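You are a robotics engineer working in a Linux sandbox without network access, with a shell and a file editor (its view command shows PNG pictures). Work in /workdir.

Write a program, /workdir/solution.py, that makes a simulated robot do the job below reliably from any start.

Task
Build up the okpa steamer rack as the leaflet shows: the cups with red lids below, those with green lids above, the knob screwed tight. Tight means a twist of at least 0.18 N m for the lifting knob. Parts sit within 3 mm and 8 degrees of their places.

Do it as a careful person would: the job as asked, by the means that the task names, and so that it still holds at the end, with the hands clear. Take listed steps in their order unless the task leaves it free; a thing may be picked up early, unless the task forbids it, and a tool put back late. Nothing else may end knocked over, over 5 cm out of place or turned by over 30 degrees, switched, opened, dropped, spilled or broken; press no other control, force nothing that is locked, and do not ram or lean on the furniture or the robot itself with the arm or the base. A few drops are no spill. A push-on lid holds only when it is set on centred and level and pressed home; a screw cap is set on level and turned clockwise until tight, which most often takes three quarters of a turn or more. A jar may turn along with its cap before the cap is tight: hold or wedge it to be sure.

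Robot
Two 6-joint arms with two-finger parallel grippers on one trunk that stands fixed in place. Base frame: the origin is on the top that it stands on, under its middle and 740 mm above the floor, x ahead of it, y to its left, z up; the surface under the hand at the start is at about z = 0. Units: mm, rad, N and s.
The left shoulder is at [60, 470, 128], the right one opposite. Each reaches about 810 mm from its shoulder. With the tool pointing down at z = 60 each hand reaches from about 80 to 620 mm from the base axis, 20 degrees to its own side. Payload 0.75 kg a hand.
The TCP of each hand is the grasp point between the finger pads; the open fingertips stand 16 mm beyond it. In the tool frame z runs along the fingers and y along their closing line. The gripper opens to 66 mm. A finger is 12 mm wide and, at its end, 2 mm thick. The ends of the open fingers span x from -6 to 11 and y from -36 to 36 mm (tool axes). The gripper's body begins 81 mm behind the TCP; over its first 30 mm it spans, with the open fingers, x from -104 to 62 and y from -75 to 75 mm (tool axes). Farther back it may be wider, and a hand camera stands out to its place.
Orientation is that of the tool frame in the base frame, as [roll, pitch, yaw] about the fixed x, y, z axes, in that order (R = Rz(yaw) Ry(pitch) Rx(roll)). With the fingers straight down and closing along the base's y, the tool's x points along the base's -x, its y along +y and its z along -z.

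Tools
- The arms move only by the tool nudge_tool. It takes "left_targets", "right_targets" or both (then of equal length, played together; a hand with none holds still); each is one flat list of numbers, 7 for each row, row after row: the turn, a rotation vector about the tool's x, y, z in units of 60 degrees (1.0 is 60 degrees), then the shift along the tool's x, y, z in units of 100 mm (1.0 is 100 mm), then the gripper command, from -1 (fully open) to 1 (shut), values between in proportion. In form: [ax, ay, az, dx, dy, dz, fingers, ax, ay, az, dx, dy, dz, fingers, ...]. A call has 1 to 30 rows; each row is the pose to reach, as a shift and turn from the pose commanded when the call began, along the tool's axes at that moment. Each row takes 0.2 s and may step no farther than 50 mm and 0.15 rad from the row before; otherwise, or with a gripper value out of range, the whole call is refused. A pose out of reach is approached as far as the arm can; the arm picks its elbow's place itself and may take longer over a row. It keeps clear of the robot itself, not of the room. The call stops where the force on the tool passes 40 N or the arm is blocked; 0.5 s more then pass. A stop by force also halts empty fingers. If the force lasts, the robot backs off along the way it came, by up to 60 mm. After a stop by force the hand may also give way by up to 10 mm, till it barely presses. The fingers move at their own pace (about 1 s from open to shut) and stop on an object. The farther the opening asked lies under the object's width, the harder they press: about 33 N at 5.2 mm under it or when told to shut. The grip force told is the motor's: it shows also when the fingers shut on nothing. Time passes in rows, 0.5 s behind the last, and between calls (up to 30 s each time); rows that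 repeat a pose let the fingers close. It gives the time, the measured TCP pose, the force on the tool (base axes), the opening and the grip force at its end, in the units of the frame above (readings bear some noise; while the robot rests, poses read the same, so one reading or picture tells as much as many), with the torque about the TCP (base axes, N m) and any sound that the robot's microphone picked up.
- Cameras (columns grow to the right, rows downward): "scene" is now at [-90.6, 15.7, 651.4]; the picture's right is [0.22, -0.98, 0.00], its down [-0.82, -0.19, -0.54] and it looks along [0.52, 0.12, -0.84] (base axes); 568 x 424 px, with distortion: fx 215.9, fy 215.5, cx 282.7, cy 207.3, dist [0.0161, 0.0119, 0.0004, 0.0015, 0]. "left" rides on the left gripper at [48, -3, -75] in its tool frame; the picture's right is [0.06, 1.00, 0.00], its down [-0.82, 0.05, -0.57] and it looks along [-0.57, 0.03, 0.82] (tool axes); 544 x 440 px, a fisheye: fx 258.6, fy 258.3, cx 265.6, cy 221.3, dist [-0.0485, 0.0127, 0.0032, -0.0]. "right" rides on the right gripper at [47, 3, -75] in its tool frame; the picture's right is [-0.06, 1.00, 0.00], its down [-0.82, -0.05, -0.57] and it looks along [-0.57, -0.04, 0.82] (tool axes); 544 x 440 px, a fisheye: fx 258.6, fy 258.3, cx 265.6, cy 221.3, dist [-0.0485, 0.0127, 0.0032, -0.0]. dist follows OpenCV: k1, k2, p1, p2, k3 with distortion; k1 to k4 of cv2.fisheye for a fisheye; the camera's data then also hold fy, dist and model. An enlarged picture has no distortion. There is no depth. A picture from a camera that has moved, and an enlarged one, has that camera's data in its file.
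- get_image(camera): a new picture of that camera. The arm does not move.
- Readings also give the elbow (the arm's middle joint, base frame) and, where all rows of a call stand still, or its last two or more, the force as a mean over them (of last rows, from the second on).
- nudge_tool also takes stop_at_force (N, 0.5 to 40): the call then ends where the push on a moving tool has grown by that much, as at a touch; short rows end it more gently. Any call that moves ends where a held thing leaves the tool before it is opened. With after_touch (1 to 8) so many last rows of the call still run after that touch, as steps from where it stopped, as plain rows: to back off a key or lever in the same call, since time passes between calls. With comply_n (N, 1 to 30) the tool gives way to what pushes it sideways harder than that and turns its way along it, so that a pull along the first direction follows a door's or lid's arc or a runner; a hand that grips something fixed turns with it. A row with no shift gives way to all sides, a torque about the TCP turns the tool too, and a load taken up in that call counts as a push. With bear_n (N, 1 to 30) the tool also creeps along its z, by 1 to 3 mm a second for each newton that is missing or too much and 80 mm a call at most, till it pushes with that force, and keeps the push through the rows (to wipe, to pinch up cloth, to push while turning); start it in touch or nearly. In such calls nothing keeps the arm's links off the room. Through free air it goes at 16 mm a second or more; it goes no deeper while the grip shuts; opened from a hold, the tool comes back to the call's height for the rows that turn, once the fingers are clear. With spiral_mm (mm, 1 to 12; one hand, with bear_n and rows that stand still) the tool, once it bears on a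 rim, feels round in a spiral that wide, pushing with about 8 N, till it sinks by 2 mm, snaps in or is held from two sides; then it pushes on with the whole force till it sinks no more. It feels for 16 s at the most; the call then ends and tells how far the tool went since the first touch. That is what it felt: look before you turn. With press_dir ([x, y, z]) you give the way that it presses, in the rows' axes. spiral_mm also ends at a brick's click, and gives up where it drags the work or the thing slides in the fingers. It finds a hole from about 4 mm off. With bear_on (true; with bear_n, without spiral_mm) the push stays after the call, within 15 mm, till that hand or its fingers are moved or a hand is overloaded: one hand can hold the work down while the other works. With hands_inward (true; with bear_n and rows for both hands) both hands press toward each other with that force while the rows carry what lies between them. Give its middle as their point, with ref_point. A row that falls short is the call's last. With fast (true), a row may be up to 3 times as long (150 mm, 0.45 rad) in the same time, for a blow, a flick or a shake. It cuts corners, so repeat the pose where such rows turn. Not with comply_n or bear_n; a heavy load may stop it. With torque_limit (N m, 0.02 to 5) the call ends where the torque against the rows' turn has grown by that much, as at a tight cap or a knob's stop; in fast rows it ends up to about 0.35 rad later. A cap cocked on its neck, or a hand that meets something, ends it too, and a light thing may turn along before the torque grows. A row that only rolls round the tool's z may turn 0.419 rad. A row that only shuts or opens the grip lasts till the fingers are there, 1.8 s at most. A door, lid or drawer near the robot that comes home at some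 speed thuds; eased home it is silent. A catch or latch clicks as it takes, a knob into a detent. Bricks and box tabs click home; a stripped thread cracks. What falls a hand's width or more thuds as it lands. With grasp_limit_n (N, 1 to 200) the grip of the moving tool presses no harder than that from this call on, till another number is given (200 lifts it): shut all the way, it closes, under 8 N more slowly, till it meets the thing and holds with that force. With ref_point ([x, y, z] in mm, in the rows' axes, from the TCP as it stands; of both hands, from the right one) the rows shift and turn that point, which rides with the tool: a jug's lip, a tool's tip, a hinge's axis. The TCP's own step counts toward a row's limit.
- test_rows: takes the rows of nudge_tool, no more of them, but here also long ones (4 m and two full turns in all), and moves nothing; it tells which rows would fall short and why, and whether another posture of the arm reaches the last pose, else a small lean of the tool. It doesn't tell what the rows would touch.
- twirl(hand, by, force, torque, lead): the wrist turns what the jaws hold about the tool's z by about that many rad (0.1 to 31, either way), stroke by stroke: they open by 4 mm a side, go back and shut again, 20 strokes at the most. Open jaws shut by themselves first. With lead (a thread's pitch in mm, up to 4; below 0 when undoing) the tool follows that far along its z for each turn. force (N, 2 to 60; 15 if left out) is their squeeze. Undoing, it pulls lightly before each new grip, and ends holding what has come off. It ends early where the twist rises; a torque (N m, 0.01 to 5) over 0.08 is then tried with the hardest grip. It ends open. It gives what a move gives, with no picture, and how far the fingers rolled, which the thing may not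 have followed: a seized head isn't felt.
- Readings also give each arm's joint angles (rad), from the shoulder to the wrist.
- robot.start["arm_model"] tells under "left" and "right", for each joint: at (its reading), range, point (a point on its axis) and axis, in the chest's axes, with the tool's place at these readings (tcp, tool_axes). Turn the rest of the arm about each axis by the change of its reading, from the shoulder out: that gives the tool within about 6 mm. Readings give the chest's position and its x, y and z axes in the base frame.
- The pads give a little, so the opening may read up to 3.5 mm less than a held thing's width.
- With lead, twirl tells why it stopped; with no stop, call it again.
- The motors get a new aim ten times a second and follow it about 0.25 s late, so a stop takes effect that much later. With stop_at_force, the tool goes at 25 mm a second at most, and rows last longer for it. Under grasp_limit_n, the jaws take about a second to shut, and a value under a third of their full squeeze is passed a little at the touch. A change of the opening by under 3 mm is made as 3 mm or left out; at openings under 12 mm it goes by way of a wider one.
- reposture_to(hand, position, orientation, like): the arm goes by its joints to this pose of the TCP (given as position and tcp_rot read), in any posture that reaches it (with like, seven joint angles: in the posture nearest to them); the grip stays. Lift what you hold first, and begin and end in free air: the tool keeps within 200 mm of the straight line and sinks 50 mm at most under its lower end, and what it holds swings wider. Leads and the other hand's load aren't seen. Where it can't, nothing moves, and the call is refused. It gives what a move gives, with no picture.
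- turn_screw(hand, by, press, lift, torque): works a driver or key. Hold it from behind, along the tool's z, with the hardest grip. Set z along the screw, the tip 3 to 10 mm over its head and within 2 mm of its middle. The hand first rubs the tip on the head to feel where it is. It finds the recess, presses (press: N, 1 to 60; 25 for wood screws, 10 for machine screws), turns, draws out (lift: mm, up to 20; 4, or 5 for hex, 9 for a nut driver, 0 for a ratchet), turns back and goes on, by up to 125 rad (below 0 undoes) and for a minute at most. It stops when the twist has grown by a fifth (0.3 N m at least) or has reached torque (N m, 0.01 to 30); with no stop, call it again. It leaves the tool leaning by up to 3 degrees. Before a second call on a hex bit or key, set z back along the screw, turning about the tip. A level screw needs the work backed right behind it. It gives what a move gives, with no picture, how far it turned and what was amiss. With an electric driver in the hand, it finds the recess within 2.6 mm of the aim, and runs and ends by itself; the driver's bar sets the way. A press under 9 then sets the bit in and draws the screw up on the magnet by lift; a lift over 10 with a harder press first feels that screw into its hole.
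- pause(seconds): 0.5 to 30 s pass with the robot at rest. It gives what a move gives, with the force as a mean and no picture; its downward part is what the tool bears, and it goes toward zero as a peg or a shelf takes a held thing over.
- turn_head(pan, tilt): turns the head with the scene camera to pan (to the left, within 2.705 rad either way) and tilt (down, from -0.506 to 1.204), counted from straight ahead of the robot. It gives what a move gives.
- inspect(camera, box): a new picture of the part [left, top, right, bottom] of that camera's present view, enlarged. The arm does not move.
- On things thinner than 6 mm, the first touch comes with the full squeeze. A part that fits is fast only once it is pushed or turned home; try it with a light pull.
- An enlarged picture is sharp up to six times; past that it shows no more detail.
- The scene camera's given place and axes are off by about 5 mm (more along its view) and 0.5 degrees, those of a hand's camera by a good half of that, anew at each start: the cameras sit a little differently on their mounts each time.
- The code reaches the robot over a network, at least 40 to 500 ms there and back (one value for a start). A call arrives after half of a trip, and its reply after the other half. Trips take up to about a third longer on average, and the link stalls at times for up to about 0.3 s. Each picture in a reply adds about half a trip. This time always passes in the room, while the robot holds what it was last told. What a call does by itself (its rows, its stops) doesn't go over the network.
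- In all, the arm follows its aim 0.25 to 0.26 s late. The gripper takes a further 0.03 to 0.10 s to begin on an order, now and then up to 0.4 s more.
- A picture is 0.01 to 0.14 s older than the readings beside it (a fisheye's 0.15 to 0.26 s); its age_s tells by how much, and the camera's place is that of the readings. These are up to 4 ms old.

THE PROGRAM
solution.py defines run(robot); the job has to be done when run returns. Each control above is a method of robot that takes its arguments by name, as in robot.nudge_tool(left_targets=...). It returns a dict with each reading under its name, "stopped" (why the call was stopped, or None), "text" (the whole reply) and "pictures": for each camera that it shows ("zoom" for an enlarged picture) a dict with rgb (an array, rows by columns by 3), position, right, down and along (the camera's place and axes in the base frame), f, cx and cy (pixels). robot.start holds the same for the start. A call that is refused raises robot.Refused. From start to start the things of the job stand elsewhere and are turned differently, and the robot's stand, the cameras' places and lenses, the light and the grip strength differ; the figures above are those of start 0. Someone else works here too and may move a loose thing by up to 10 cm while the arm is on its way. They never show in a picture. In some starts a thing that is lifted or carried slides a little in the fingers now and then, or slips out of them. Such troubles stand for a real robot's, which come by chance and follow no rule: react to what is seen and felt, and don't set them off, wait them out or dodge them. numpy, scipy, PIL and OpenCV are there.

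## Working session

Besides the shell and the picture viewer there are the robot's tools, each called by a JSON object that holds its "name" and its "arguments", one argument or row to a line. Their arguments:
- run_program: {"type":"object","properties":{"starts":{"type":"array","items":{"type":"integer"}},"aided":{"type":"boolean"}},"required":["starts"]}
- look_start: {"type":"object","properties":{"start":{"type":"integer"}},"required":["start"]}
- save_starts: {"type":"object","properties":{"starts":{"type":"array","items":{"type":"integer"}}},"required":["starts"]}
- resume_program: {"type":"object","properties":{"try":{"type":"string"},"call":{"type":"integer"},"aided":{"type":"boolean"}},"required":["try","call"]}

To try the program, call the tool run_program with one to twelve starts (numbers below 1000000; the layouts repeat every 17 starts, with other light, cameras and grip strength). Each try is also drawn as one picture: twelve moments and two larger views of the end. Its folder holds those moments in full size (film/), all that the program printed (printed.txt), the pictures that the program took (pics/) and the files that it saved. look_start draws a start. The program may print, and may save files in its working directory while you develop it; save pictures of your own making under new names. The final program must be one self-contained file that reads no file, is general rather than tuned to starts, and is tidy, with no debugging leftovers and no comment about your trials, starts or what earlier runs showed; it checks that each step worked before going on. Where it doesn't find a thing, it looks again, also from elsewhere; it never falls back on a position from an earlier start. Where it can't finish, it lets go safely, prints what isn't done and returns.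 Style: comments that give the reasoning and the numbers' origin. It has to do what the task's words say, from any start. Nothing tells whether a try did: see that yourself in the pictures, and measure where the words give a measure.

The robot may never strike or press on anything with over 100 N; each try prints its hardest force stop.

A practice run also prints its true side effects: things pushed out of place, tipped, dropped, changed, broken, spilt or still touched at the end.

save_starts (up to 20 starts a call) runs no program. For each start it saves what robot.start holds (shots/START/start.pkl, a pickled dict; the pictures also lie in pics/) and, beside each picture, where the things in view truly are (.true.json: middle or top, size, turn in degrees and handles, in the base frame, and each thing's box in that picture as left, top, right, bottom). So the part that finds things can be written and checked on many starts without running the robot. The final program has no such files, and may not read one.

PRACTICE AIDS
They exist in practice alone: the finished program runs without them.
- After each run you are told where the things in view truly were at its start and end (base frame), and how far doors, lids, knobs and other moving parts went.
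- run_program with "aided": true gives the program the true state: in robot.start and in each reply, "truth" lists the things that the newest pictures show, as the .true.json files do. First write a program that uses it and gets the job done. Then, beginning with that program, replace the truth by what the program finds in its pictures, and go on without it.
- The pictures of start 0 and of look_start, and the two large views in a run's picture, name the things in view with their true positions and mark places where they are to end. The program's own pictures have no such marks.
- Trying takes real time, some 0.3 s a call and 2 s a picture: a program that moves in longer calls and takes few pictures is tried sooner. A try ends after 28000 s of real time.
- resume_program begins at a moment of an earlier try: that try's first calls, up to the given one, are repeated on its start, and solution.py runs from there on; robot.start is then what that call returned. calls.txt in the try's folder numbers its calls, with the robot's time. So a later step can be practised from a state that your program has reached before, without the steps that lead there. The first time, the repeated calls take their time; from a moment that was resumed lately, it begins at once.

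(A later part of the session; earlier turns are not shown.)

{"name": "run_program", "arguments": {
  "starts": [51,64,49,40,45],
  "aided": true
}}

```text
start 51: the program ran to its end; ended at 1963 s after 1266 calls; force stops 0; side effects: none; picture: runs/021_start51/film.png
truly, at the start (base frame, mm): steamer stand middle [339.0, 150.0, 80.0], turned 90.0 degrees; steamer tier middle [407.0, 474.0, 24.0], turned 85.0 degrees; red okpa cup middle [113.0, 291.0, 26.0], turned -158.0 degrees; red okpa cup middle [261.0, -224.0, 35.0], turned 100.0 degrees; red okpa cup middle [233.0, 519.0, 35.0], turned -72.0 degrees; red okpa cup middle [328.0, -68.0, 35.0], turned 79.0 degrees; steamer tier middle [425.0, -278.0, 24.0], turned -102.0 degrees; green okpa cup middle [238.0, -303.0, 35.0], turned 90.0 degrees; green okpa cup middle [204.0, 430.0, 35.0], turned 5.0 degrees; green okpa cup middle [111.0, -67.0, 26.0], turned 134.0 degrees; green okpa cup middle [472.0, 312.0, 35.0], turned 75.0 degrees; spacer sleeve middle [473.0, 154.0, 20.0], turned 31.0 degrees; lifting knob middle [484.0, 75.0, 14.0], turned 10.0 degrees; right cup board middle [360.0, -200.0, 5.0], turned -90.0 degrees; steamer leaflet middle [640.0, 100.0, 133.0], turned -90.0 degrees; left cup board middle [360.0, 400.0, 5.0], turned -90.0 degrees
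truly, at the end (base frame, mm): 
[340] Looking again: the red cup is no longer where it was.
[524] Looking again: no red cup is to be seen.
[616] Looking again: no red cup is to be seen.
[711] Looking again: no red cup is to be seen.
[803] Looking again: no red cup is to be seen.
[897] Looking again: no red cup is to be seen.
[988] Looking again: no red cup is to be seen.
[1082] Looking again: no red cup is to be seen.
[1175] Looking again: no red cup is to be seen.
[1266] Looking again: no red cup is to be seen.
[1266] Not done: red cup, sleeve, tier, green cup, green cup, green cup, green cup, knob, tightening the knob.
[1266] real 2843 cpu 492

start 64: the program ran to its end; ended at 789 s after 543 calls; force stops 0; side effects: none; picture: runs/021_start64/film.png
truly, at the start (base frame, mm): steamer stand middle [328.0, 171.0, 80.0], turned 166.0 degrees; steamer tier middle [418.0, 490.0, 24.0], turned -90.0 degrees; red okpa cup middle [152.0, 603.0, 25.0], turned 16.0 degrees; red okpa cup middle [238.0, -165.0, 35.0], turned 130.0 degrees; red okpa cup middle [275.0, 341.0, 35.0], turned -50.0 degrees; red okpa cup middle [334.0, 45.0, 25.0], turned -165.0 degrees; steamer tier middle [443.0, -248.0, 24.0], turned -59.0 degrees; green okpa cup middle [151.0, -266.0, 26.0], turned -146.0 degrees; green okpa cup middle [144.0, 312.0, 26.0], turned -174.0 degrees; green okpa cup middle [154.0, -16.0, 25.0], turned -117.0 degrees; green okpa cup middle [380.0, 328.0, 35.0], turned 93.0 degrees; spacer sleeve middle [490.0, 205.0, 20.0], turned -113.0 degrees; lifting knob middle [464.0, -53.0, 23.0], turned -39.0 degrees; right cup board middle [360.0, -150.0, 5.0], turned -90.0 degrees; steamer leaflet middle [640.0, 245.0, 133.0], turned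 -89.0 degrees; left cup board middle [360.0, 450.0, 5.0], turned -90.0 degrees
truly, at the end (base frame, mm): steamer stand middle [329.0, 171.0, 80.0], turned 166.0 degrees; steamer tier middle [329.0, 171.0, 60.0], turned -104.0 degrees; red okpa cup middle [152.0, 603.0, 25.0], turned 16.0 degrees; red okpa cup middle [359.0, 121.0, 44.0], turned 63.0 degrees; red okpa cup middle [279.0, 140.0, 43.0], turned -69.0 degrees; red okpa cup middle [299.0, 220.0, 44.0], turned 120.0 degrees; steamer tier middle [443.0, -248.0, 24.0], turned -59.0 degrees; green okpa cup middle [151.0, -266.0, 26.0], turned -146.0 degrees; green okpa cup middle [144.0, 312.0, 26.0], turned -174.0 degrees; green okpa cup middle [154.0, -16.0, 25.0], turned -117.0 degrees; green okpa cup middle [380.0, 328.0, 35.0], turned 93.0 degrees; spacer sleeve middle [490.0, 205.0, 20.0], turned -113.0 degrees; lifting knob middle [464.0, -53.0, 23.0], turned -39.0 degrees; left cup board middle [360.0, 450.0, 5.0], turned -90.0 degrees; yellow t-shirt middle [300.0, 744.0, 35.0], its own corners (two of the hem, then the upper outer ends) [[295.0, 663.0, 2.0], [277.0, 739.0, 1.0], [398.0, 761.0, 1.0], [227.0, 683.0, 3.0]], the middle of its top edge [352.0, 836.0, 2.0], 17% lying open; right cup board middle [360.0, -150.0, 5.0], turned -90.0 degrees
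[195] Looking again: the red cup is no longer where it was.
[298] Looking again: the red cup is no longer where it was.
[331] Looking again: the red cup is no longer where it was.
[364] Looking again: the red cup is no longer where it was.
[395] Looking again: the red cup is no longer where it was.
[428] Looking again: the red cup is no longer where it was.
[454] Looking again: the red cup is no longer where it was.
[482] Looking again: the red cup is no longer where it was.
[515] Looking again: the red cup is no longer where it was.
[541] Looking again: the red cup is no longer where it was.
[543] Not done: red cup, sleeve, tier, green cup, green cup, green cup, green cup, knob, tightening the knob.
[543] real 1354 cpu 236

start 49: the program ran to its end; ended at 964 s after 610 calls; force stops 0; side effects: none; picture: runs/021_start49/film.png
truly, at the start (base frame, mm): steamer stand middle [307.0, 40.0, 80.0], turned 86.0 degrees; steamer tier middle [448.0, 381.0, 24.0], turned 175.0 degrees; red okpa cup middle [101.0, 221.0, 26.0], turned 45.0 degrees; red okpa cup middle [238.0, -245.0, 35.0], turned 128.0 degrees; red okpa cup middle [268.0, 343.0, 35.0], turned -140.0 degrees; red okpa cup middle [475.0, 61.0, 26.0], turned -18.0 degrees; steamer tier middle [485.0, -301.0, 24.0], turned -65.0 degrees; green okpa cup middle [264.0, -350.0, 35.0], turned 124.0 degrees; green okpa cup middle [158.0, 351.0, 26.0], turned -103.0 degrees; green okpa cup middle [242.0, -157.0, 35.0], turned 168.0 degrees; green okpa cup middle [404.0, 163.0, 25.0], turned 180.0 degrees; spacer sleeve middle [472.0, 138.0, 20.0], turned 141.0 degrees; lifting knob middle [488.0, -38.0, 14.0], turned -126.0 degrees; steamer leaflet middle [640.0, 50.0, 133.0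], turned -90.0 degrees; right cup board middle [361.0, -235.0, 5.0], turned -92.0 degrees; left cup board middle [360.0, 350.0, 5.0], turned -90.0 degrees
truly, at the end (base frame, mm): steamer stand middle [309.0, 42.0, 80.0], turned 86.0 degrees; steamer tier middle [309.0, 42.0, 130.0], turned 86.0 degrees; red okpa cup middle [270.0, 88.0, 44.0], turned 71.0 degrees; red okpa cup middle [264.0, 4.0, 44.0], turned 136.0 degrees; red okpa cup middle [348.0, -4.0, 44.0], turned -165.0 degrees; steamer tier middle [309.0, 42.0, 60.0], turned -5.0 degrees; green okpa cup middle [347.0, -3.0, 114.0], turned 133.0 degrees; green okpa cup middle [270.0, 86.0, 114.0], turned -110.0 degrees; green okpa cup middle [264.0, 3.0, 114.0], turned -156.0 degrees; green okpa cup middle [353.0, 79.0, 114.0], turned -7.0 degrees; lifting knob middle [309.0, 42.0, 159.0], turned -131.0 degrees; left cup board middle [360.0, 350.0, 5.0], turned -90.0 degrees; yellow t-shirt middle [300.0, 644.0, 35.0], its own corners (two of the hem, then the upper outer ends) [[295.0, 563.0, 2.0], [277.0, 639.0, 1.0], [398.0, 660.0, 1.0], [227.0, 583.0, 3.0]], the middle of its top edge [353.0, 736.0, 2.0], 17% lying open; right cup board middle [361.0, -235.0, 5.0], turned -92.0 degrees
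[610] The rack is built and its knob is tight.
[610] real 1910 cpu 164

start 40: the program ran to its end; ended at 934 s after 594 calls; force stops 0; side effects: none; picture: runs/021_start40/film.png
truly, at the start (base frame, mm): steamer stand middle [268.0, 22.0, 80.0], turned 4.0 degrees; steamer tier middle [461.0, 390.0, 24.0], turned 92.0 degrees; red okpa cup middle [249.0, 438.0, 35.0], turned -176.0 degrees; red okpa cup middle [238.0, -265.0, 35.0], turned 130.0 degrees; red okpa cup middle [205.0, 220.0, 35.0], turned -25.0 degrees; red okpa cup middle [352.0, -146.0, 35.0], turned 21.0 degrees; steamer tier middle [469.0, -350.0, 24.0], turned 126.0 degrees; green okpa cup middle [238.0, -353.0, 35.0], turned 90.0 degrees; green okpa cup middle [85.0, 284.0, 26.0], turned 80.0 degrees; green okpa cup middle [92.0, -111.0, 26.0], turned -44.0 degrees; green okpa cup middle [322.0, 240.0, 35.0], turned -146.0 degrees; spacer sleeve middle [469.0, 148.0, 20.0], turned -48.0 degrees; lifting knob middle [481.0, -13.0, 14.0], turned 110.0 degrees; right cup board middle [360.0, -250.0, 5.0], turned -90.0 degrees; left cup board middle [350.0, 346.0, 5.0], turned -86.0 degrees; yellow t-shirt middle [300.0, 644.0, 35.0], its own corners (two of the hem, then the upper outer ends) [[295.0, 563.0, 2.0], [277.0, 639.0, 1.0], [398.0, 661.0, 1.0], [227.0, 583.0, 3.0]], the middle of its top edge [352.0, 736.0, 2.0], 17% lying open
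truly, at the end (base frame, mm): steamer stand middle [269.0, 21.0, 80.0], turned 4.0 degrees; steamer tier middle [269.0, 21.0, 60.0], turned 3.0 degrees; red okpa cup middle [229.0, -23.0, 44.0], turned 172.0 degrees; red okpa cup middle [225.0, 60.0, 44.0], turned -43.0 degrees; red okpa cup middle [313.0, -17.0, 44.0], turned 21.0 degrees; steamer tier middle [269.0, 22.0, 130.0], turned -176.0 degrees; green okpa cup middle [313.0, -16.0, 114.0], turned 93.0 degrees; green okpa cup middle [307.0, 66.0, 114.0], turned 34.0 degrees; green okpa cup middle [231.0, -22.0, 114.0], turned -67.0 degrees; green okpa cup middle [225.0, 61.0, 114.0], turned -179.0 degrees; lifting knob middle [269.0, 21.0, 159.0], turned 111.0 degrees; yellow t-shirt middle [300.0, 644.0, 35.0], its own corners (two of the hem, then the upper outer ends) [[295.0, 563.0, 2.0], [277.0, 639.0, 1.0], [398.0, 661.0, 1.0], [227.0, 583.0, 3.0]], the middle of its top edge [352.0, 736.0, 2.0], 17% lying open; left cup board middle [350.0, 346.0, 5.0], turned -86.0 degrees; right cup board middle [360.0, -250.0, 5.0], turned -90.0 degrees
[138] Looking again: the red cup is no longer where it was.
[432] Looking again: the left arm stopped short: stopped in row 7 (left hand): the held thing left the tool; the commanded pose is now the measured one.
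[594] The rack is built and its knob is tight.
[594] real 1795 cpu 177

start 45: the program ran to its end; ended at 798 s after 559 calls; force stops 0; side effects: none; picture: runs/021_start45/film.png
truly, at the start (base frame, mm): steamer stand middle [290.0, 144.0, 80.0], turned -64.0 degrees; steamer tier middle [418.0, 490.0, 24.0], turned -90.0 degrees; red okpa cup middle [260.0, 553.0, 35.0], turned -15.0 degrees; red okpa cup middle [238.0, -165.0, 35.0], turned 130.0 degrees; red okpa cup middle [207.0, 445.0, 35.0], turned 96.0 degrees; red okpa cup middle [336.0, -55.0, 35.0], turned -119.0 degrees; steamer tier middle [425.0, -267.0, 24.0], turned 103.0 degrees; green okpa cup middle [107.0, -245.0, 26.0], turned 24.0 degrees; green okpa cup middle [135.0, 338.0, 26.0], turned 176.0 degrees; green okpa cup middle [112.0, -34.0, 26.0], turned -1.0 degrees; green okpa cup middle [412.0, 333.0, 35.0], turned 83.0 degrees; spacer sleeve middle [484.0, 73.0, 20.0], turned 156.0 degrees; lifting knob middle [506.0, -28.0, 23.0], turned -68.0 degrees; right cup board middle [360.0, -150.0, 5.0], turned -90.0 degrees; steamer leaflet middle [649.0, 124.0, 133.0], turned -90.0 degrees; left cup board middle [360.0, 450.0, 5.0], turned -90.0 degrees
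truly, at the end (base frame, mm): steamer stand middle [291.0, 143.0, 80.0], turned -64.0 degrees; steamer tier middle [292.0, 143.0, 60.0], turned -153.0 degrees; red okpa cup middle [235.0, 162.0, 44.0], turned -97.0 degrees; red okpa cup middle [347.0, 125.0, 44.0], turned 85.0 degrees; red okpa cup middle [273.0, 86.0, 44.0], turned -75.0 degrees; steamer tier middle [291.0, 143.0, 130.0], turned -152.0 degrees; green okpa cup middle [347.0, 126.0, 114.0], turned -29.0 degrees; green okpa cup middle [274.0, 87.0, 114.0], turned 176.0 degrees; green okpa cup middle [236.0, 160.0, 114.0], turned 19.0 degrees; green okpa cup middle [308.0, 199.0, 114.0], turned 62.0 degrees; lifting knob middle [291.0, 143.0, 159.0], turned -39.0 degrees; left cup board middle [360.0, 450.0, 5.0], turned -90.0 degrees; yellow t-shirt middle [300.0, 744.0, 35.0], its own corners (two of the hem, then the upper outer ends) [[295.0, 663.0, 2.0], [277.0, 739.0, 1.0], [398.0, 761.0, 1.0], [227.0, 683.0, 3.0]], the middle of its top edge [352.0, 836.0, 2.0], 17% lying open; right cup board middle [360.0, -150.0, 5.0], turned -90.0 degrees
[559] The rack is built and its knob is tight.
[559] real 1680 cpu 158
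```

```bash
cd /workdir && show(){ awk -v a=$2 -v b=$3 '{n=substr($1,2)+0} n>=a&&n<=b' runs/021_start$1/say.txt | cut -c1-230; echo; }; show 64 188 200;  show 64 280 400; ls runs/021_start64/look_* | tail -22 | tr '\n' ' '
```

```text
[192] look l drift [-0.3 -0.7 -0.4] [-0.  0. -0.] | red cup 0.64 by [ 0.4  0.7 -0.6] [ 0.2 -0.4  1.2]
[195] PRINT Looking again: the red cup is no longer where it was.

[288] TAKE red cup left cost 17.5 at [[176.9 593.6  20.4] | tilt -53.34,15.36 hd 163.9] lean 135 t 439 real 810 cpu 124
[293] look l drift [ 0.9 -0.7  0.7] [-0.1 -0.1 -0.1] | red cup 0.71 by [ 0.2  0.4 -0.8] [0.  0.1 0. ]
[296] look l drift [ 0.3 -0.6 -0. ] [-0.1 -0.2  0. ] | red cup 0.52 by [-0.3  0.1 -0.3] [0.2 0.4 0.2]
[298] PRINT Looking again: the red cup is no longer where it was.
[312] SEEN missing [] sightings [7, 7] t(447,-245,23) s(331,171,79) g(147,312,25) g(155,-265,25 t75) g(157,-14,25 t75) g(381,328,35) k(471,-51,17) s(488,205,24) r(152,600,26 t75)
[323] TAKE red cup left cost 15.1 at [[176.9 593.4  20.2] | tilt -53.31,15.29 hd 164.0] lean 75 t 477 real 880 cpu 140
[328] look l drift [-0.7 -0.7 -0.3] [-0. -0.  0.] | red cup 0.66 by [ 0.5  1.  -0.7] [ 0.1 -0.5  1. ]
[331] PRINT Looking again: the red cup is no longer where it was.
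[345] SEEN missing [] sightings [7, 7] t(447,-245,23) s(331,171,79) g(147,312,25) g(155,-265,25 t75) g(157,-14,25 t75) g(381,328,35) k(471,-51,17) s(488,205,24) r(152,600,26 t75)
[356] TAKE red cup left cost 16.0 at [[176.8 593.4  20.3] | tilt -53.32,15.26 hd 164.0] lean 75 t 518 real 940 cpu 155
[361] look l drift [-0.5 -0.8 -0.1] [-0.1 -0.   0. ] | red cup 0.67 by [ 0.6  1.2 -0.9] [ 0.1 -0.7  1. ]
[364] PRINT Looking again: the red cup is no longer where it was.
[378] SEEN missing [] sightings [7, 7] t(447,-245,23) s(331,171,79) g(147,312,25) g(155,-265,26 t75) g(157,-14,25 t75) g(381,328,35) k(471,-51,17) s(488,205,24) r(152,600,26 t75)
[387] TAKE red cup left cost 14.7 at [[176.8 593.4  20.3] | tilt -53.31,15.28 hd 164.0] lean 75 t 561 real 1007 cpu 171
[392] look l drift [-0.4 -1.  -0.3] [-0.1 -0.   0. ] | red cup 0.67 by [ 0.6  1.1 -0.8] [ 0.1 -0.6  1. ]
[395] PRINT Looking again: the red cup is no longer where it was.

runs/021_start64/look_192.jpg runs/021_start64/look_235.jpg runs/021_start64/look_238.jpg runs/021_start64/look_243.jpg runs/021_start64/look_247.jpg runs/021_start64/look_252.jpg runs/021_start64/look_257.jpg runs/021_start64/look_260.jpg runs/021_start64/look_265.jpg runs/021_start64/look_269.jpg runs/021_start64/look_272.jpg runs/021_start64/look_277.jpg runs/021_start64/look_293.jpg runs/021_start64/look_296.jpg runs/021_start64/look_328.jpg runs/021_start64/look_361.jpg runs/021_start64/look_392.jpg runs/021_start64/look_425.jpg runs/021_start64/look_451.jpg runs/021_start64/look_479.jpg runs/021_start64/look_512.jpg runs/021_start64/look_538.jpg 
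```

```bash
cd /workdir && show(){ awk -v a=$2 -v b=$3 '{n=substr($1,2)+0} n>=a&&n<=b' runs/021_start$1/say.txt | cut -c1-250; echo; }; show 51 85 205 | grep -v "trim"; show 51 330 530
```

```text
[92] SEEN missing [] sightings [7, 7] t(429,-276,23) t(409,473,23) s(342,150,78) r(117,291,22) r(331,-66,34) r(265,-222,34) r(236,518,34) g(116,-65,24) g(475,312,34) g(242,-301,34) g(207,430,33) k(484,76,17) s(472,153,24)
[92] TAKE knob left cost 10.8 at [[484.1  76.    3.3] | tilt -0.26,-0.00 hd -179.2] lean 50 t 105 real 270 cpu 67
[96] look l drift [-1.7 -0.1  0.8] [0.  0.1 0. ] | knob 1.00 by [ 2.8  0.2 -2.9] [-0. -0. -0.]
[99] look l drift [-1.2  0.   0.4] [ 0.1 -0.   0. ] | knob 0.98 by [ 0.1 -0.  -0.1] [-0.1  0.1 -0. ]
[104] look l drift [0. 0. 0.] [-0. -0.  0.] | load 0.95 by [-0.2 -0.1  0.1] [ 0.1 -0.  -0.2]
[104] width 34.3
[109] look l drift [ 0.3 -0.8  0.1] [-0. -0. -0.] | load 0.86 by [0.3 0.8 0. ] [ 0.  -0.1 -0. ]
[114] look l drift [ 0.2 -1.9  2.3] [-0.1  0.1 -0.1] | knob 0.92 by [-0.2  2.2 -2.2] [ 0.  -0.2  1. ]
[114] NOW knob [[206.3  98.4  15.2] | tilt -57.29,-0.97 hd -178.4] 0.91869724
[114] TAKE knob left cost 13.6 at [[206.3  98.4  15.2] | tilt -57.29,-0.97 hd 1.0] lean -130 t 203 real 332 cpu 70
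[119] look l drift [2.2 0.1 0.9] [ 0.  -0.2  0. ] | knob 0.91 by [ 0.4 -0.5 -1.5] [ 0.   0.1 -1.6]
[122] look l drift [ 3.  -0.5  0.7] [-0.  -0.2 -0.1] | knob 0.92 by [-0.   0.1 -0.1] [0.  0.1 0.2]
[129] look l drift [ 1.7 -0.7 -0.3] [-0.  -0.1 -0. ] | load 0.90 by [-0.5 -0.6 -3.9] [ 0.  -0.3 -0. ]
[129] width 34.7
[134] look l drift [ 0. -0. -0.] [-0.  0. -0.] | load 0.94 by [1.5 0.3 0.6] [ 0.   0.2 -0. ]
[139] look l drift [ 0.2 -0.5  1.3] [-0. -0. -0.] | knob 0.90 by [-0.2  0.5 -1.3] [ 0.  0. -0.]
[139] NOW knob [[134.8 184.2  26.7] | tilt -0.00,0.02 hd 30.0] 0.8970883
[139] TAKE red cup right cost 2.3 at [[331.8 -66.8   8.6] | tilt 0.19,-0.11 hd -30.5] lean -30 t 156 real 399 cpu 77
[145] look r drift [-0.7 -0.7 -0.3] [-0.  0. -0.] | red cup 0.99 by [ 0.7 -0.1 -0.6] [ 0.4 -0.9 -0. ]
[148] look r drift [-0.2 -0.1 -0. ] [-0.  0.  0.] | red cup 1.00 by [0.1 0.1 0. ] [-0.1 -0.  -0. ]
[153] look r drift [ 0.1 -0.1  0.1] [ 0.  0. -0.] | load 1.00 by [ 0.2  0.2 -0.2] [ 0.1 -0.4  0.1]
[153] width 55.0
[157] look r drift [-1.  -0.7  2.4] [0.  0.1 0.1] | load 0.99 by [-1.9  1.  -1.3] [-0.3 -0.3 -0.2]
[162] look r drift [ 0.4 -0.3  1.9] [ 0.1  0.1 -0. ] | red cup 0.98 by [1.2 2.  0.4] [-0.1  0.2  0.7]
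[162] NOW red cup [[134.8  87.1  19.7] | tilt 39.68,-38.59 hd -110.3] 0.9833954
[162] TAKE red cup left cost 16.6 at [[134.8  87.1  19.7] | tilt 39.68,-38.59 hd -44.2] lean -123 t 256 real 455 cpu 80
[169] look l drift [ 1.  -1.7  0.1] [-0.2 -0.1  0.1] | red cup 0.98 by [ 0.8  0.3 -1.7] [ 0.4  0.4 -0. ]
[172] look l drift [ 0.9 -1.8 -0. ] [-0.1 -0.   0.2] | red cup 0.94 by [-0.  0. -0.] [ 0.  -0.  -0.1]
[177] look l drift [ 0.6 -2.   1.1] [-0.1 -0.   0.3] | load 0.89 by [1.6 0.9 1. ] [ 0.2 -0.  -0.3]
[177] width 55.4
[182] look l drift [ 1.  -1.7  0.2] [ 0.3  0.2 -0. ] | load 0.82 by [-3.8 -2.   0.7] [-0.3  2.8  0.6]
[189] look l drift [-1.5 -0.8 -1.9] [ 0.   0.2 -0. ] | red cup 0.87 by [-2.3  0.7  0.3] [-1.4 -3.1 -0. ]
[189] NOW red cup [[231.5 160.7  51.8] | tilt 3.07,-1.36 hd 0.0] 0.86997753

[330] TAKE red cup left cost 3.5 at [[117.6 292.2  -3.4] | tilt -0.33,-0.34 hd -134.1] lean -15 t 570 real 936 cpu 161
[334] look l drift [ 0.5 -1.1 -0.2] [-0.1 -0.   0. ] | red cup 1.00 by [-1.  -1.4  2.3] [-0.  0.  0.]
[337] look l drift [ 0.  -0.7 -0.1] [-0. -0. -0.] | red cup 0.01 by [-0.2  0.3  0.1] [-0.1 -0.  -0. ]
[340] PRINT Looking again: the red cup is no longer where it was.
[442] SEEN missing ['red cup'] sightings [7, 7] t(429,-276,23) s(342,150,79) r(265,-222,33) r(236,518,34) g(116,-65,24) g(474,312,34) g(242,-301,34) g(207,430,33) s(472,153,24) k(133,183,15) r(137,338,22)
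[446] TAKE red cup left cost 3.9 at [[236.3 519.    8.4] | tilt -0.15,-0.02 hd -172.2] lean -15 t 668 real 1206 cpu 210
[450] look l drift [ 0.6 -1.2 -0.1] [-0.1 -0.  -0. ] | red cup 1.00 by [-0.1 -0.3  0.5] [ 0.4 -0.4  0. ]
[453] look l drift [ 0.9 -1.1  0.4] [-0.  -0.1  0. ] | red cup 1.00 by [-0.  -0.  -0.1] [-0.1  0.1  0. ]
[458] look l drift [ 1.1 -0.8  0.4] [-0.  0. -0.] | load 0.99 by [-0.8  0.8 -0.3] [ 0.2 -0.3  0.1]
[458] width 55.4
[462] look l drift [ 0.2 -1.4  0.9] [ 0.1 -0.  -0.1] | stand 0.88 by [ 0.2  0.  -0.2] [-0.   0.  -0.1] | load 0.94 by [ 0.4  0.8 -1.6] [0.3 2.5 0.3]
[465] look l drift [ 0.  -1.3  0.3] [ 0.1  0.  -0. ] | stand 0.90 by [-0.2 -0.1  0.2] [-0.1 -0.   0. ] | load 0.95 by [-0.3  0.1  0.1] [0.4 0.8 0.2]
[470] look l drift [ 0.2 -1.9  0.7] [0.5 0.3 0.2] | stand 0.84 by [ 0.3 -0.3 -0.2] [-0.1  0.  -0.5] | red cup 0.92 by [ 1.7  0.9 -1.2] [-0.3 -0.9 -0.5]
[470] ACCEPT? red cup 0.92 [[ 1.   0.8 -0.9] | tilt -0.90,0.21 hd 75.0]
[472] TAKE red cup left cost 3.8 at [[138.  338.3  -3. ] | tilt -0.51,-0.56 hd -132.0] lean -15 t 780 real 1264 cpu 214
[476] look l drift [ 0.5 -1.4 -0.3] [-0.1 -0.   0. ] | red cup 1.00 by [-1.  -1.6  1.9] [-0.3  0.2 -0. ]
[479] look l drift [ 0.6 -1.5 -0.2] [-0. -0. -0.] | red cup 0.99 by [-0.1  0.  -0. ] [0.  0.2 0. ]
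[484] look l drift [ 0.9 -1.3 -0.4] [ 0. -0.  0.] | load 0.98 by [-1.8  0.4  0.2] [-0.2 -0.2 -0. ]
[484] width 55.0
[488] look l drift [ 1.  -0.5 -0.7] [0.2 0.4 0.2] | stand 0.94 by [ 0.4 -0.  -0.3] [-0.  -0.2 -0. ] | load 0.94 by [-1.   0.3  0.3] [ 0.4 13.3 -0.1]
[491] look l drift [ 0.9 -0.5 -0.3] [0.1 0.2 0.1] | stand 0.91 by [-0.4 -0.1  0.3] [-0.1  0.1 -0.1] | load 0.94 by [ 0.2  0.2 -0.4] [ 0.2  0.5 -0.1]
[496] look l drift [ 0.3 -0.8  0.4] [-0.   0.3  0.1] | stand 0.92 by [-0.   0.6  0.8] [ 0.3 -0.1 -0.1] | red cup 0.97 by [-0.6  1.1 -0.2] [ 0.8 -1.2 -0.1]
[496] ACCEPT? red cup 0.97 [[-0.5  0.5 -0.8] | tilt -1.17,-0.51 hd -150.0]
[496] TAKE red cup right cost 5.6 at [[ 265.8 -222.9    8.2] | tilt -0.22,-0.01 hd -176.8] lean 55 t 733 real 1322 cpu 217
[502] look r drift [-0.5  0.  -0.1] [ 0. -0.  0.] | red cup 1.00 by [-0.8  0.2  1.1] [-0.1 -0.1  0. ]
[505] look r drift [-0.2  0.6  0.8] [-0.1 -0.2  0. ] | red cup 0.98 by [-0.1  0.1 -0. ] [0.1 0.2 0. ]
[510] look r drift [ 0.8 -0.2  1.1] [ 0.1 -0.1  0. ] | load 0.99 by [-2.3  0.5 -2.8] [ 0.1  0.8 -0.1]
[510] width 53.8
[514] look r drift [-0.  -0.7  0.8] [0.1 0.4 0.1] | stand 0.91 by [-0.  -0.1  0.3] [-0.1 -0.   0. ] | load 0.97 by [ 0.3 -0.2 -0.5] [-0.3 -0.8  0.3]
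[517] look r drift [ 0.2 -1.2 -0.7] [ 0.1  0.3 -0.1] | stand 0.89 by [ 0.2  0.2 -0.3] [ 0.1  0.  -0.1] | load 0.95 by [ 1.7 -0.2  0.2] [ 0.1 -0.1  0.1]
[524] look r drift [ 0.7 -1.5 -0.5] [ 0.   0.1 -0. ] | stand 0.91 by [-0.1  0.  -0.3] [-0.   0.2  0.5] | red cup 0.95 by [ 1.1  0.8 -0. ] [-0.1 -0.2  0.5]
[524] ACCEPT? red cup 0.95 [[0.7 0.4 0.4] | tilt -0.37,0.06 hd 105.0]
[524] PRINT Looking again: no red cup is to be seen.
```

```bash
cd /workdir && ls && wc -l src/*.py && ls dev runs | head -120
```

```text
dev
mont.py
pics
runs
shots
solution.py
src
start0
   94 src/a_geometry.py
  205 src/b_shapes.py
  318 src/c_vision.py
  264 src/d_arm.py
  258 src/e_room.py
  209 src/f_plan.py
  304 src/g_job.py
 1652 total
dev:
an1.py
an2.py
an3.py
an4.py
an5.py
an6.py
an7.py
an8.py
an9.py
build.py
calls.py
col.py
core.py
core_old.py
dbg.py
grips.py
kin0.py
lay.py
moves.py
plot.py
rec.py
replay.py
t1.py
t10.py
t11.py
t12.py
t13.py
t14.py
t15.py
t16.py
t17.py
t18.py
t19.py
t2.py
t20.py
t21.py
t22.py
t23.py
t24.py
t25.py
t26.py
t27.py
t28.py
t29.py
t3.py
t30.py
t4.py
t5.py
t6.py
t7.py
t8.py
t9.py
vis0.py
x1.py
x10.py
x11.py
x12.py
x2.py
x3.py
x4.py
x5.py
x6.py
x7.py
x8.py
x9.py
x_base.py

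runs:
002_start2
003_start2
004_start11
004_start6
005_start3
006_start20
007_start21
007_start25
007_start29
007_start30
007_start31
007_start33
008_start46
009_start46
010_start46
011_start46
012_start46
013_start46
014_start34
014_start35
014_start36
014_start37
015_start34
015_start35
015_start36
015_start37
015_start38
015_start39
016_start37
017_start37
018_start41
018_start42
018_start43
018_start44
018_start47
018_start48
018_start50
018_start63
019_start46
019_start47
020_start51
021_start40
021_start45
021_start49
021_start51
021_start64
```

```bash
cd /workdir && cat src/a_geometry.py src/b_shapes.py
```

```text
"""Builds up the okpa steamer rack: tier, red cups, sleeve, tier, green cups, knob.

The arms are too soft and their readings too far off to work blind, so all
places come from pictures, by fitting the parts' outlines to the edges seen:

1. The scene camera finds the parts. Its frame, levelled to the table, is the world.
2. Each hand looks at those parts from several postures, which calibrates its arm.
3. Each part is measured again before it is gripped, once more in the fingers
   over its place, and a last time after it is let go.

Units are mm, rad, N and s. A pose is a 4 x 4 matrix. A part's own frame lies
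in the middle of its underside, with z up its axis.
"""
import functools
import itertools
from collections import namedtuple

import cv2
import numpy as np
from numpy.linalg import inv, norm
from scipy.optimize import least_squares
from scipy.spatial import ConvexHull
from scipy.spatial.transform import Rotation

DEG = np.pi / 180
X, Y, Z = np.eye(3)


class Trouble(Exception):
    """A step did not work; the text says what was seen or felt."""


# ---------------------------------------------------------------- geometry

def pose(at=(0, 0, 0), turn=(0, 0, 0)):
    """Poses from places and rotation vectors; leading dimensions broadcast."""
    at, turn = np.broadcast_arrays(np.asarray(at, float), np.asarray(turn, float))
    m = np.zeros(at.shape[:-1] + (4, 4))
    m[..., :3, :3] = Rotation.from_rotvec(turn.reshape(-1, 3).copy()).as_matrix().reshape(at.shape + (3,))
    m[..., :3, 3] = at
    m[..., 3, 3] = 1
    return m


def about(axis, angle):
    return pose(turn=np.multiply.outer(angle, axis))


def lifted(m, height):
    return pose(height * Z) @ m


def backed(tool, height):
    """As lifted; but fingers that close on a slant come and go square to it, or one would hit the part."""
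    closing = tool[..., :3, 1]
    up = Z - closing * np.where(abs(closing[..., 2:]) > .15, closing[..., 2:], 0)
    return pose(height * up / np.maximum(up[..., 2:], .1)) @ tool


def place(m, points):
    """Points of the frame m, in the frame that m is given in."""
    return points @ np.swapaxes(m[..., :3, :3], -1, -2) + m[..., None, :3, 3]


def gap(a, b):
    """Shift and turn (six numbers, world axes) that take pose a to pose b."""
    return np.r_[b[:3, 3] - a[:3, 3], Rotation.from_matrix(b[:3, :3] @ a[:3, :3].T).as_rotvec()]


def moved(m, step):
    """The inverse of gap: moved(a, gap(a, b)) is b."""
    return pose(m[:3, 3] + step[:3], step[3:]) @ pose(-m[:3, 3]) @ m


def heading(m):
    return np.arctan2(m[1, 0], m[0, 0])


def tilt(m):
    return np.arccos(np.clip(m[2, 2], -1, 1))


def unit(v):
    return v / (norm(v, axis=-1, keepdims=True) + 1e-12)


def wrap(angle, period=2 * np.pi):
    return (angle + period / 2) % period - period / 2


def ramp(value, low, high):
    return np.clip((value - low) / (high - low), 0, 1)


# ------------------------------------------------------------------ shapes

# What lies on the inner side of an edge. The last three tell an outline from the
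# shadows and parallel edges near it; the others mirror too much to be relied on.
METAL, YELLOW, WHITE, DARK, RED, GREEN = range(6)


def ring(radius, z, x=0.0, y=0.0):
    """Points and tangents of a level circle."""
    count = int(12 * np.sqrt(radius))
    a = (np.arange(count) + .5) * 2 * np.pi / count
    out = np.c_[np.cos(a), np.sin(a), 0 * a]
    return radius * out + (x, y, z), np.cross(Z, out)


def line(a, b):
    """Points and tangents of a straight edge."""
    a, b = np.array(a, float), np.array(b, float)
    count = int(2.6 * np.sqrt(norm(b - a)))
    share = (np.arange(count)[:, None] + .5) / count
    return a + share * (b - a), np.tile(unit(b - a), (count, 1))


class Shape:
    """A turned part, as the cameras see it and as it stands in the way.

    profiles: runs of (radius, z, colour of the face that follows), drawn upward.
    marks: further edges. solids: further cones (z0, r0, z1, r1, holes).
    plate: radius, thickness and holes (x, y, radius) of a disc at its foot.
    rough: how far the true outline may stray from this one; ribs: how much farther at its widest.
    """

    def __init__(self, profiles, marks=(), solids=(), plate=None, rough=.1, ribs=0.0):
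        self.marks, self.rough, self.ribs = [(p, t, 0 * p) for p, t in marks], rough, ribs
        self.faces = [(a, b) for run in profiles for a, b in zip(run, run[1:]) if b[1] > a[1]]
        self.cones = [(a[1], a[0], b[1], b[0], ()) for a, b in self.faces] + list(solids)
        if plate:
            radius, top, holes = plate
            self.cones.append((0, radius, top, radius, holes))
            for outward, (x, y, r) in [(1, (0, 0, radius))] + [(-1, hole) for hole in holes]:
                points, tangents = ring(r, top, x, y)
                self.marks.append((points, tangents, outward * np.cross(tangents, Z)))
        self.height = max(c[2] for c in self.cones)
        self.radius = max(max(c[1], c[3]) for c in self.cones)
        rims = []
        for run in profiles:
            for before, (r, z, colour), after in zip(run, run[1:], run[2:]):
                points, tangents = ring(r, z)
                out = np.cross(tangents, Z)
                back, on = (unit((v[0] - r) * out + (v[1] - z) * Z) for v in (before, after))
                rims.append((points, tangents, back, on, np.tile([before[2], colour], (len(out), 1))))
        self.rims = [np.concatenate(column) for column in zip(*rims)]
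        self.skin = np.vstack([ring(r, z)[0][::3] for z0, r0, z1, r1, _ in self.cones
                               for r, z in ((r0, z0), (r1, z1))])

    def edges(self, eye):
        """Points, tangents, inward directions, colours and roughness of the edges that show from eye."""
        points, tangents, back, on, colours = self.rims
        sight = unit(eye - points)
        facing = np.c_[(np.cross(back, tangents) * sight).sum(1), (np.cross(tangents, on) * sight).sum(1)] > 0
        # A top that is seen at under 30 degrees mirrors the room, whatever its colour.
        colours = np.where(((on[:, 2] == 0) & facing[:, 1] & (abs(sight[:, 2]) < .5))[:, None], METAL, colours)
        # A crease within one colour is too faint to use, except on metal.
        shows = facing.any(1) & ~(facing.all(1) & (colours[:, 0] == colours[:, 1]) & (colours[:, 0] != METAL))
        seen = np.where(facing, colours, -1)
        inward = np.where(seen[:, :1] >= seen[:, 1:], back, on)
        found = [(points[shows], tangents[shows], inward[shows], seen.max(1)[shows])]
        for (r0, z0, colour), (r1, z1, _) in self.faces:
            grazing = (r0 + (r1 - r0) * (eye[2] - z0) / (z1 - z0)) / (norm(eye[:2]) + 1e-9)
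            if z1 - z0 > 3 and abs(grazing) < 1:
                for side in (-1, 1):
                    a = np.arctan2(eye[1], eye[0]) + side * np.arccos(grazing)
                    out = np.array([np.cos(a), np.sin(a), 0])
                    p, t = line(r0 * out + z0 * Z, r1 * out + z1 * Z)
                    found.append((p, t, 0 * p - out, np.full(len(p), colour)))
        found = [(*edge, self.rough + self.ribs * (norm(edge[0][:, :2], axis=1) > self.radius - .1)) for edge in found]
        # Where a plate's wall shows, its bevel and its lower edge crowd round the upper one.
        found += [(p, t, t, np.full(len(p), METAL), self.rough + .7 * ramp((wall * unit(eye - p)).sum(1), 0, .2))
                  for p, t, wall in self.marks]
        return [np.concatenate(column) for column in zip(*found)]

    def hides(self, points, eye):
        """Which points the part hides from eye. It is shrunk by 0.3 mm, so as to keep its own outline."""
        ray = unit(eye - points)
        rise = np.where(abs(ray[:, 2]) < 1e-6, 1e-6, ray[:, 2])
        hidden = np.zeros(len(points), bool)
        for z0, r0, z1, r1, holes in self.cones:
            ends = np.sort((np.array([[z0 + .1], [z1 - .1]]) - points[:, 2]) / rise, axis=0)
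            ends = np.clip(ends, .3, norm(eye - points, axis=1))
            slope = (r1 - r0) / (z1 - z0)
            wide, widens = r0 - .3 + slope * (points[:, 2] - z0), slope * rise
            a = (ray[:, :2] ** 2).sum(1) - widens ** 2
            b = (points[:, :2] * ray[:, :2]).sum(1) - wide * widens
            for t in (*ends, np.clip(-b / np.maximum(a, 1e-9), *ends)):
                at = points[:, :2] + t[:, None] * ray[:, :2]
                inside = (ends[1] > ends[0]) & (norm(at, axis=1) < wide + t * widens)
                for x, y, r in holes:
                    inside &= norm(at - (x, y), axis=1) > r + .3
                hidden |= inside
        return hidden

    def distance(self, points):
        """How far points lie outside the part, holes counted as filled."""
        r, z = np.hypot(points[..., 0], points[..., 1]), points[..., 2]
        least = np.inf
        for z0, r0, z1, r1, _ in self.cones:
            side, end = r - np.interp(z, (z0, z1), (r0, r1)), np.maximum(z0 - z, z - z1)
            outside = np.hypot(np.maximum(side, 0), np.maximum(end, 0))
            least = np.minimum(least, outside + np.minimum(np.maximum(side, end), 0))
        return least


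class Block:
    """A convex piece of the robot, given by its two ends (z, x from, x to, y from, y to)."""

    def __init__(self, *ends, spacing=8):
        ends = np.array(ends, float)
        size = np.ptp(ends[:, 1:3]), np.ptp(ends[:, 3:]), np.ptp(ends[:, 0])
        grid = np.array(list(itertools.product(*(np.linspace(0, 1, int(s / spacing) + 2) for s in size))))
        u, v, w = grid[(grid % 1 == 0).any(1)].T
        z, x0, x1, y0, y1 = (ends[0] + np.outer(w, ends[1] - ends[0])).T
        self.skin = np.c_[x0 + u * (x1 - x0), y0 + v * (y1 - y0), z]
        self.planes = np.unique(ConvexHull(self.skin).equations.round(5), axis=0)

    def hides(self, points, eye):
        """As Shape.hides, but grown by 1.5 mm, so that the piece's own outline isn't taken for a part's."""
        normals, offsets = self.planes[:, :3], self.planes[:, 3] - 1.5
        at_eye = normals @ eye + offsets
        if at_eye.max() < 10:       # the camera's own housing
            return np.zeros(len(points), bool)
        at_point = points @ normals.T + offsets
        crossing = at_point / (at_point - at_eye + 1e-9)
        enters = np.where(at_eye < at_point, crossing, 0).max(1)
        leaves = np.where(at_eye >= at_point, crossing, 1).min(1)
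        return np.maximum(enters, 0) < np.minimum(leaves, 1)


class Thing:
    """A shape at a pose."""

    def __init__(self, shape, at, kind=None):
        self.shape, self.pose, self.kind = shape, at, kind
        self.shown = 0.0        # in the last fit: the share of its outline that was in view
        self.support = 0.0      # and the share of that which lay on edges
        self.origin = at        # where it was last taken from
        self.seat = np.eye(4)   # once it is in the rack: its pose in the stand's frame

    @property
    def middle(self):
        return self.pose[:3, 3] + self.pose[:3, 2] * self.shape.height / 2

    @property
    def skin(self):
        return place(self.pose, self.shape.skin)

    def distance(self, points):
        return self.shape.distance(place(inv(self.pose), points))


# The parts' sizes, as fitted to their outlines in enlarged pictures.
PLATE, HUB, SLEEVE, COLLAR, STUD_TOP = 2.6, 30.0, 40.0, 44.4, 158.7
ROD_TOP = COLLAR + HUB + SLEEVE + HUB       # where the knob ends up
THREAD_TOP = 150.4                          # down to here the knob slides over the stud
SQUARE_TOP = 138.0                          # above this the rod tapers
CUP_SHOULDER = 29.5                         # a cup hangs in its hole by this step
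BOARD = 9.0                                 # the wooden boards that parts may stand on
HOLES = [(58.8 * np.cos(a), 58.8 * np.sin(a), 25.1) for a in np.array([45, 135, 225, 315]) * DEG]
SQUARE = np.array([(1, 1), (-1, 1), (-1, -1), (1, -1)])


def cup_shape(lid):
    return Shape([[(0, .5, YELLOW), (20.1, .5, YELLOW), (24.9, CUP_SHOULDER, WHITE), (27.5, CUP_SHOULDER, WHITE),
                   (27.75, 40.8, lid), (28.05, 50.5, lid), (27.05, 51.5, lid), (0, 51.5, lid)]], rough=.2)


SHAPES = {
    'stand': Shape([[(11.85, 4.8, METAL), (11.85, COLLAR, METAL), (0, COLLAR, METAL)],
                    [(2.85, ROD_TOP, METAL), (2.85, STUD_TOP - 1, METAL), (2, STUD_TOP, METAL)]],
                   marks=[line((*5 * c, COLLAR), (*5 * c, SQUARE_TOP)) for c in SQUARE],
                   solids=[(COLLAR, 5.2, 141, 5.2, ())], plate=(89.68, 4.8, ())),
    'tier': Shape([[(11.9, PLATE, METAL), (11.9, HUB, METAL), (0, HUB, METAL)]],
                  marks=[line((*4.9 * SQUARE[i - 1], HUB), (*4.9 * SQUARE[i], HUB)) for i in range(4)],
                  plate=(93.8, PLATE, HOLES)),
    'red cup': cup_shape(RED),
    'green cup': cup_shape(GREEN),
    'sleeve': Shape([[(0, 0, METAL), (13, 0, METAL), (13, SLEEVE, METAL), (0, SLEEVE, METAL)]],
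                    marks=[ring(7, 0), ring(7, SLEEVE)]),
    'knob': Shape([[(0, 0, DARK), (16.5, 0, DARK), (17.5, 3.5, DARK), (17.5, 24.3, DARK), (15, 28, DARK), (0, 28, DARK)]],
                  rough=.15, ribs=.5),      # ten ribs stand out to a radius of 18
}


def column(x, y, z, height, radius, narrowing=0):
    profile = [(0, 0, METAL), (radius, 0, METAL), (radius - narrowing, height, METAL), (0, height, METAL)]
    return Thing(Shape([profile]), pose((x, y, z)))


# What is fixed and must be kept clear of, as measured in pictures. Wide columns stand for flat faces.
FIXTURES = [column(0, 0, 0, 30, 50), column(0, 0, 0, 700, 30),                  # the robot's trunk
            *(column(60, y, 0, height, radius)                                  # the arms' feet, as wide as test_rows has them
              for y in (470, -470) for height, radius in ((87, 114), (170, 58))),
            column(9540, 0, 0, 270, 9000, 80),                                  # the leaflet, which leans back
            column(300, -9590, 0, 2000, 9000)]                                  # the wall on the right
```

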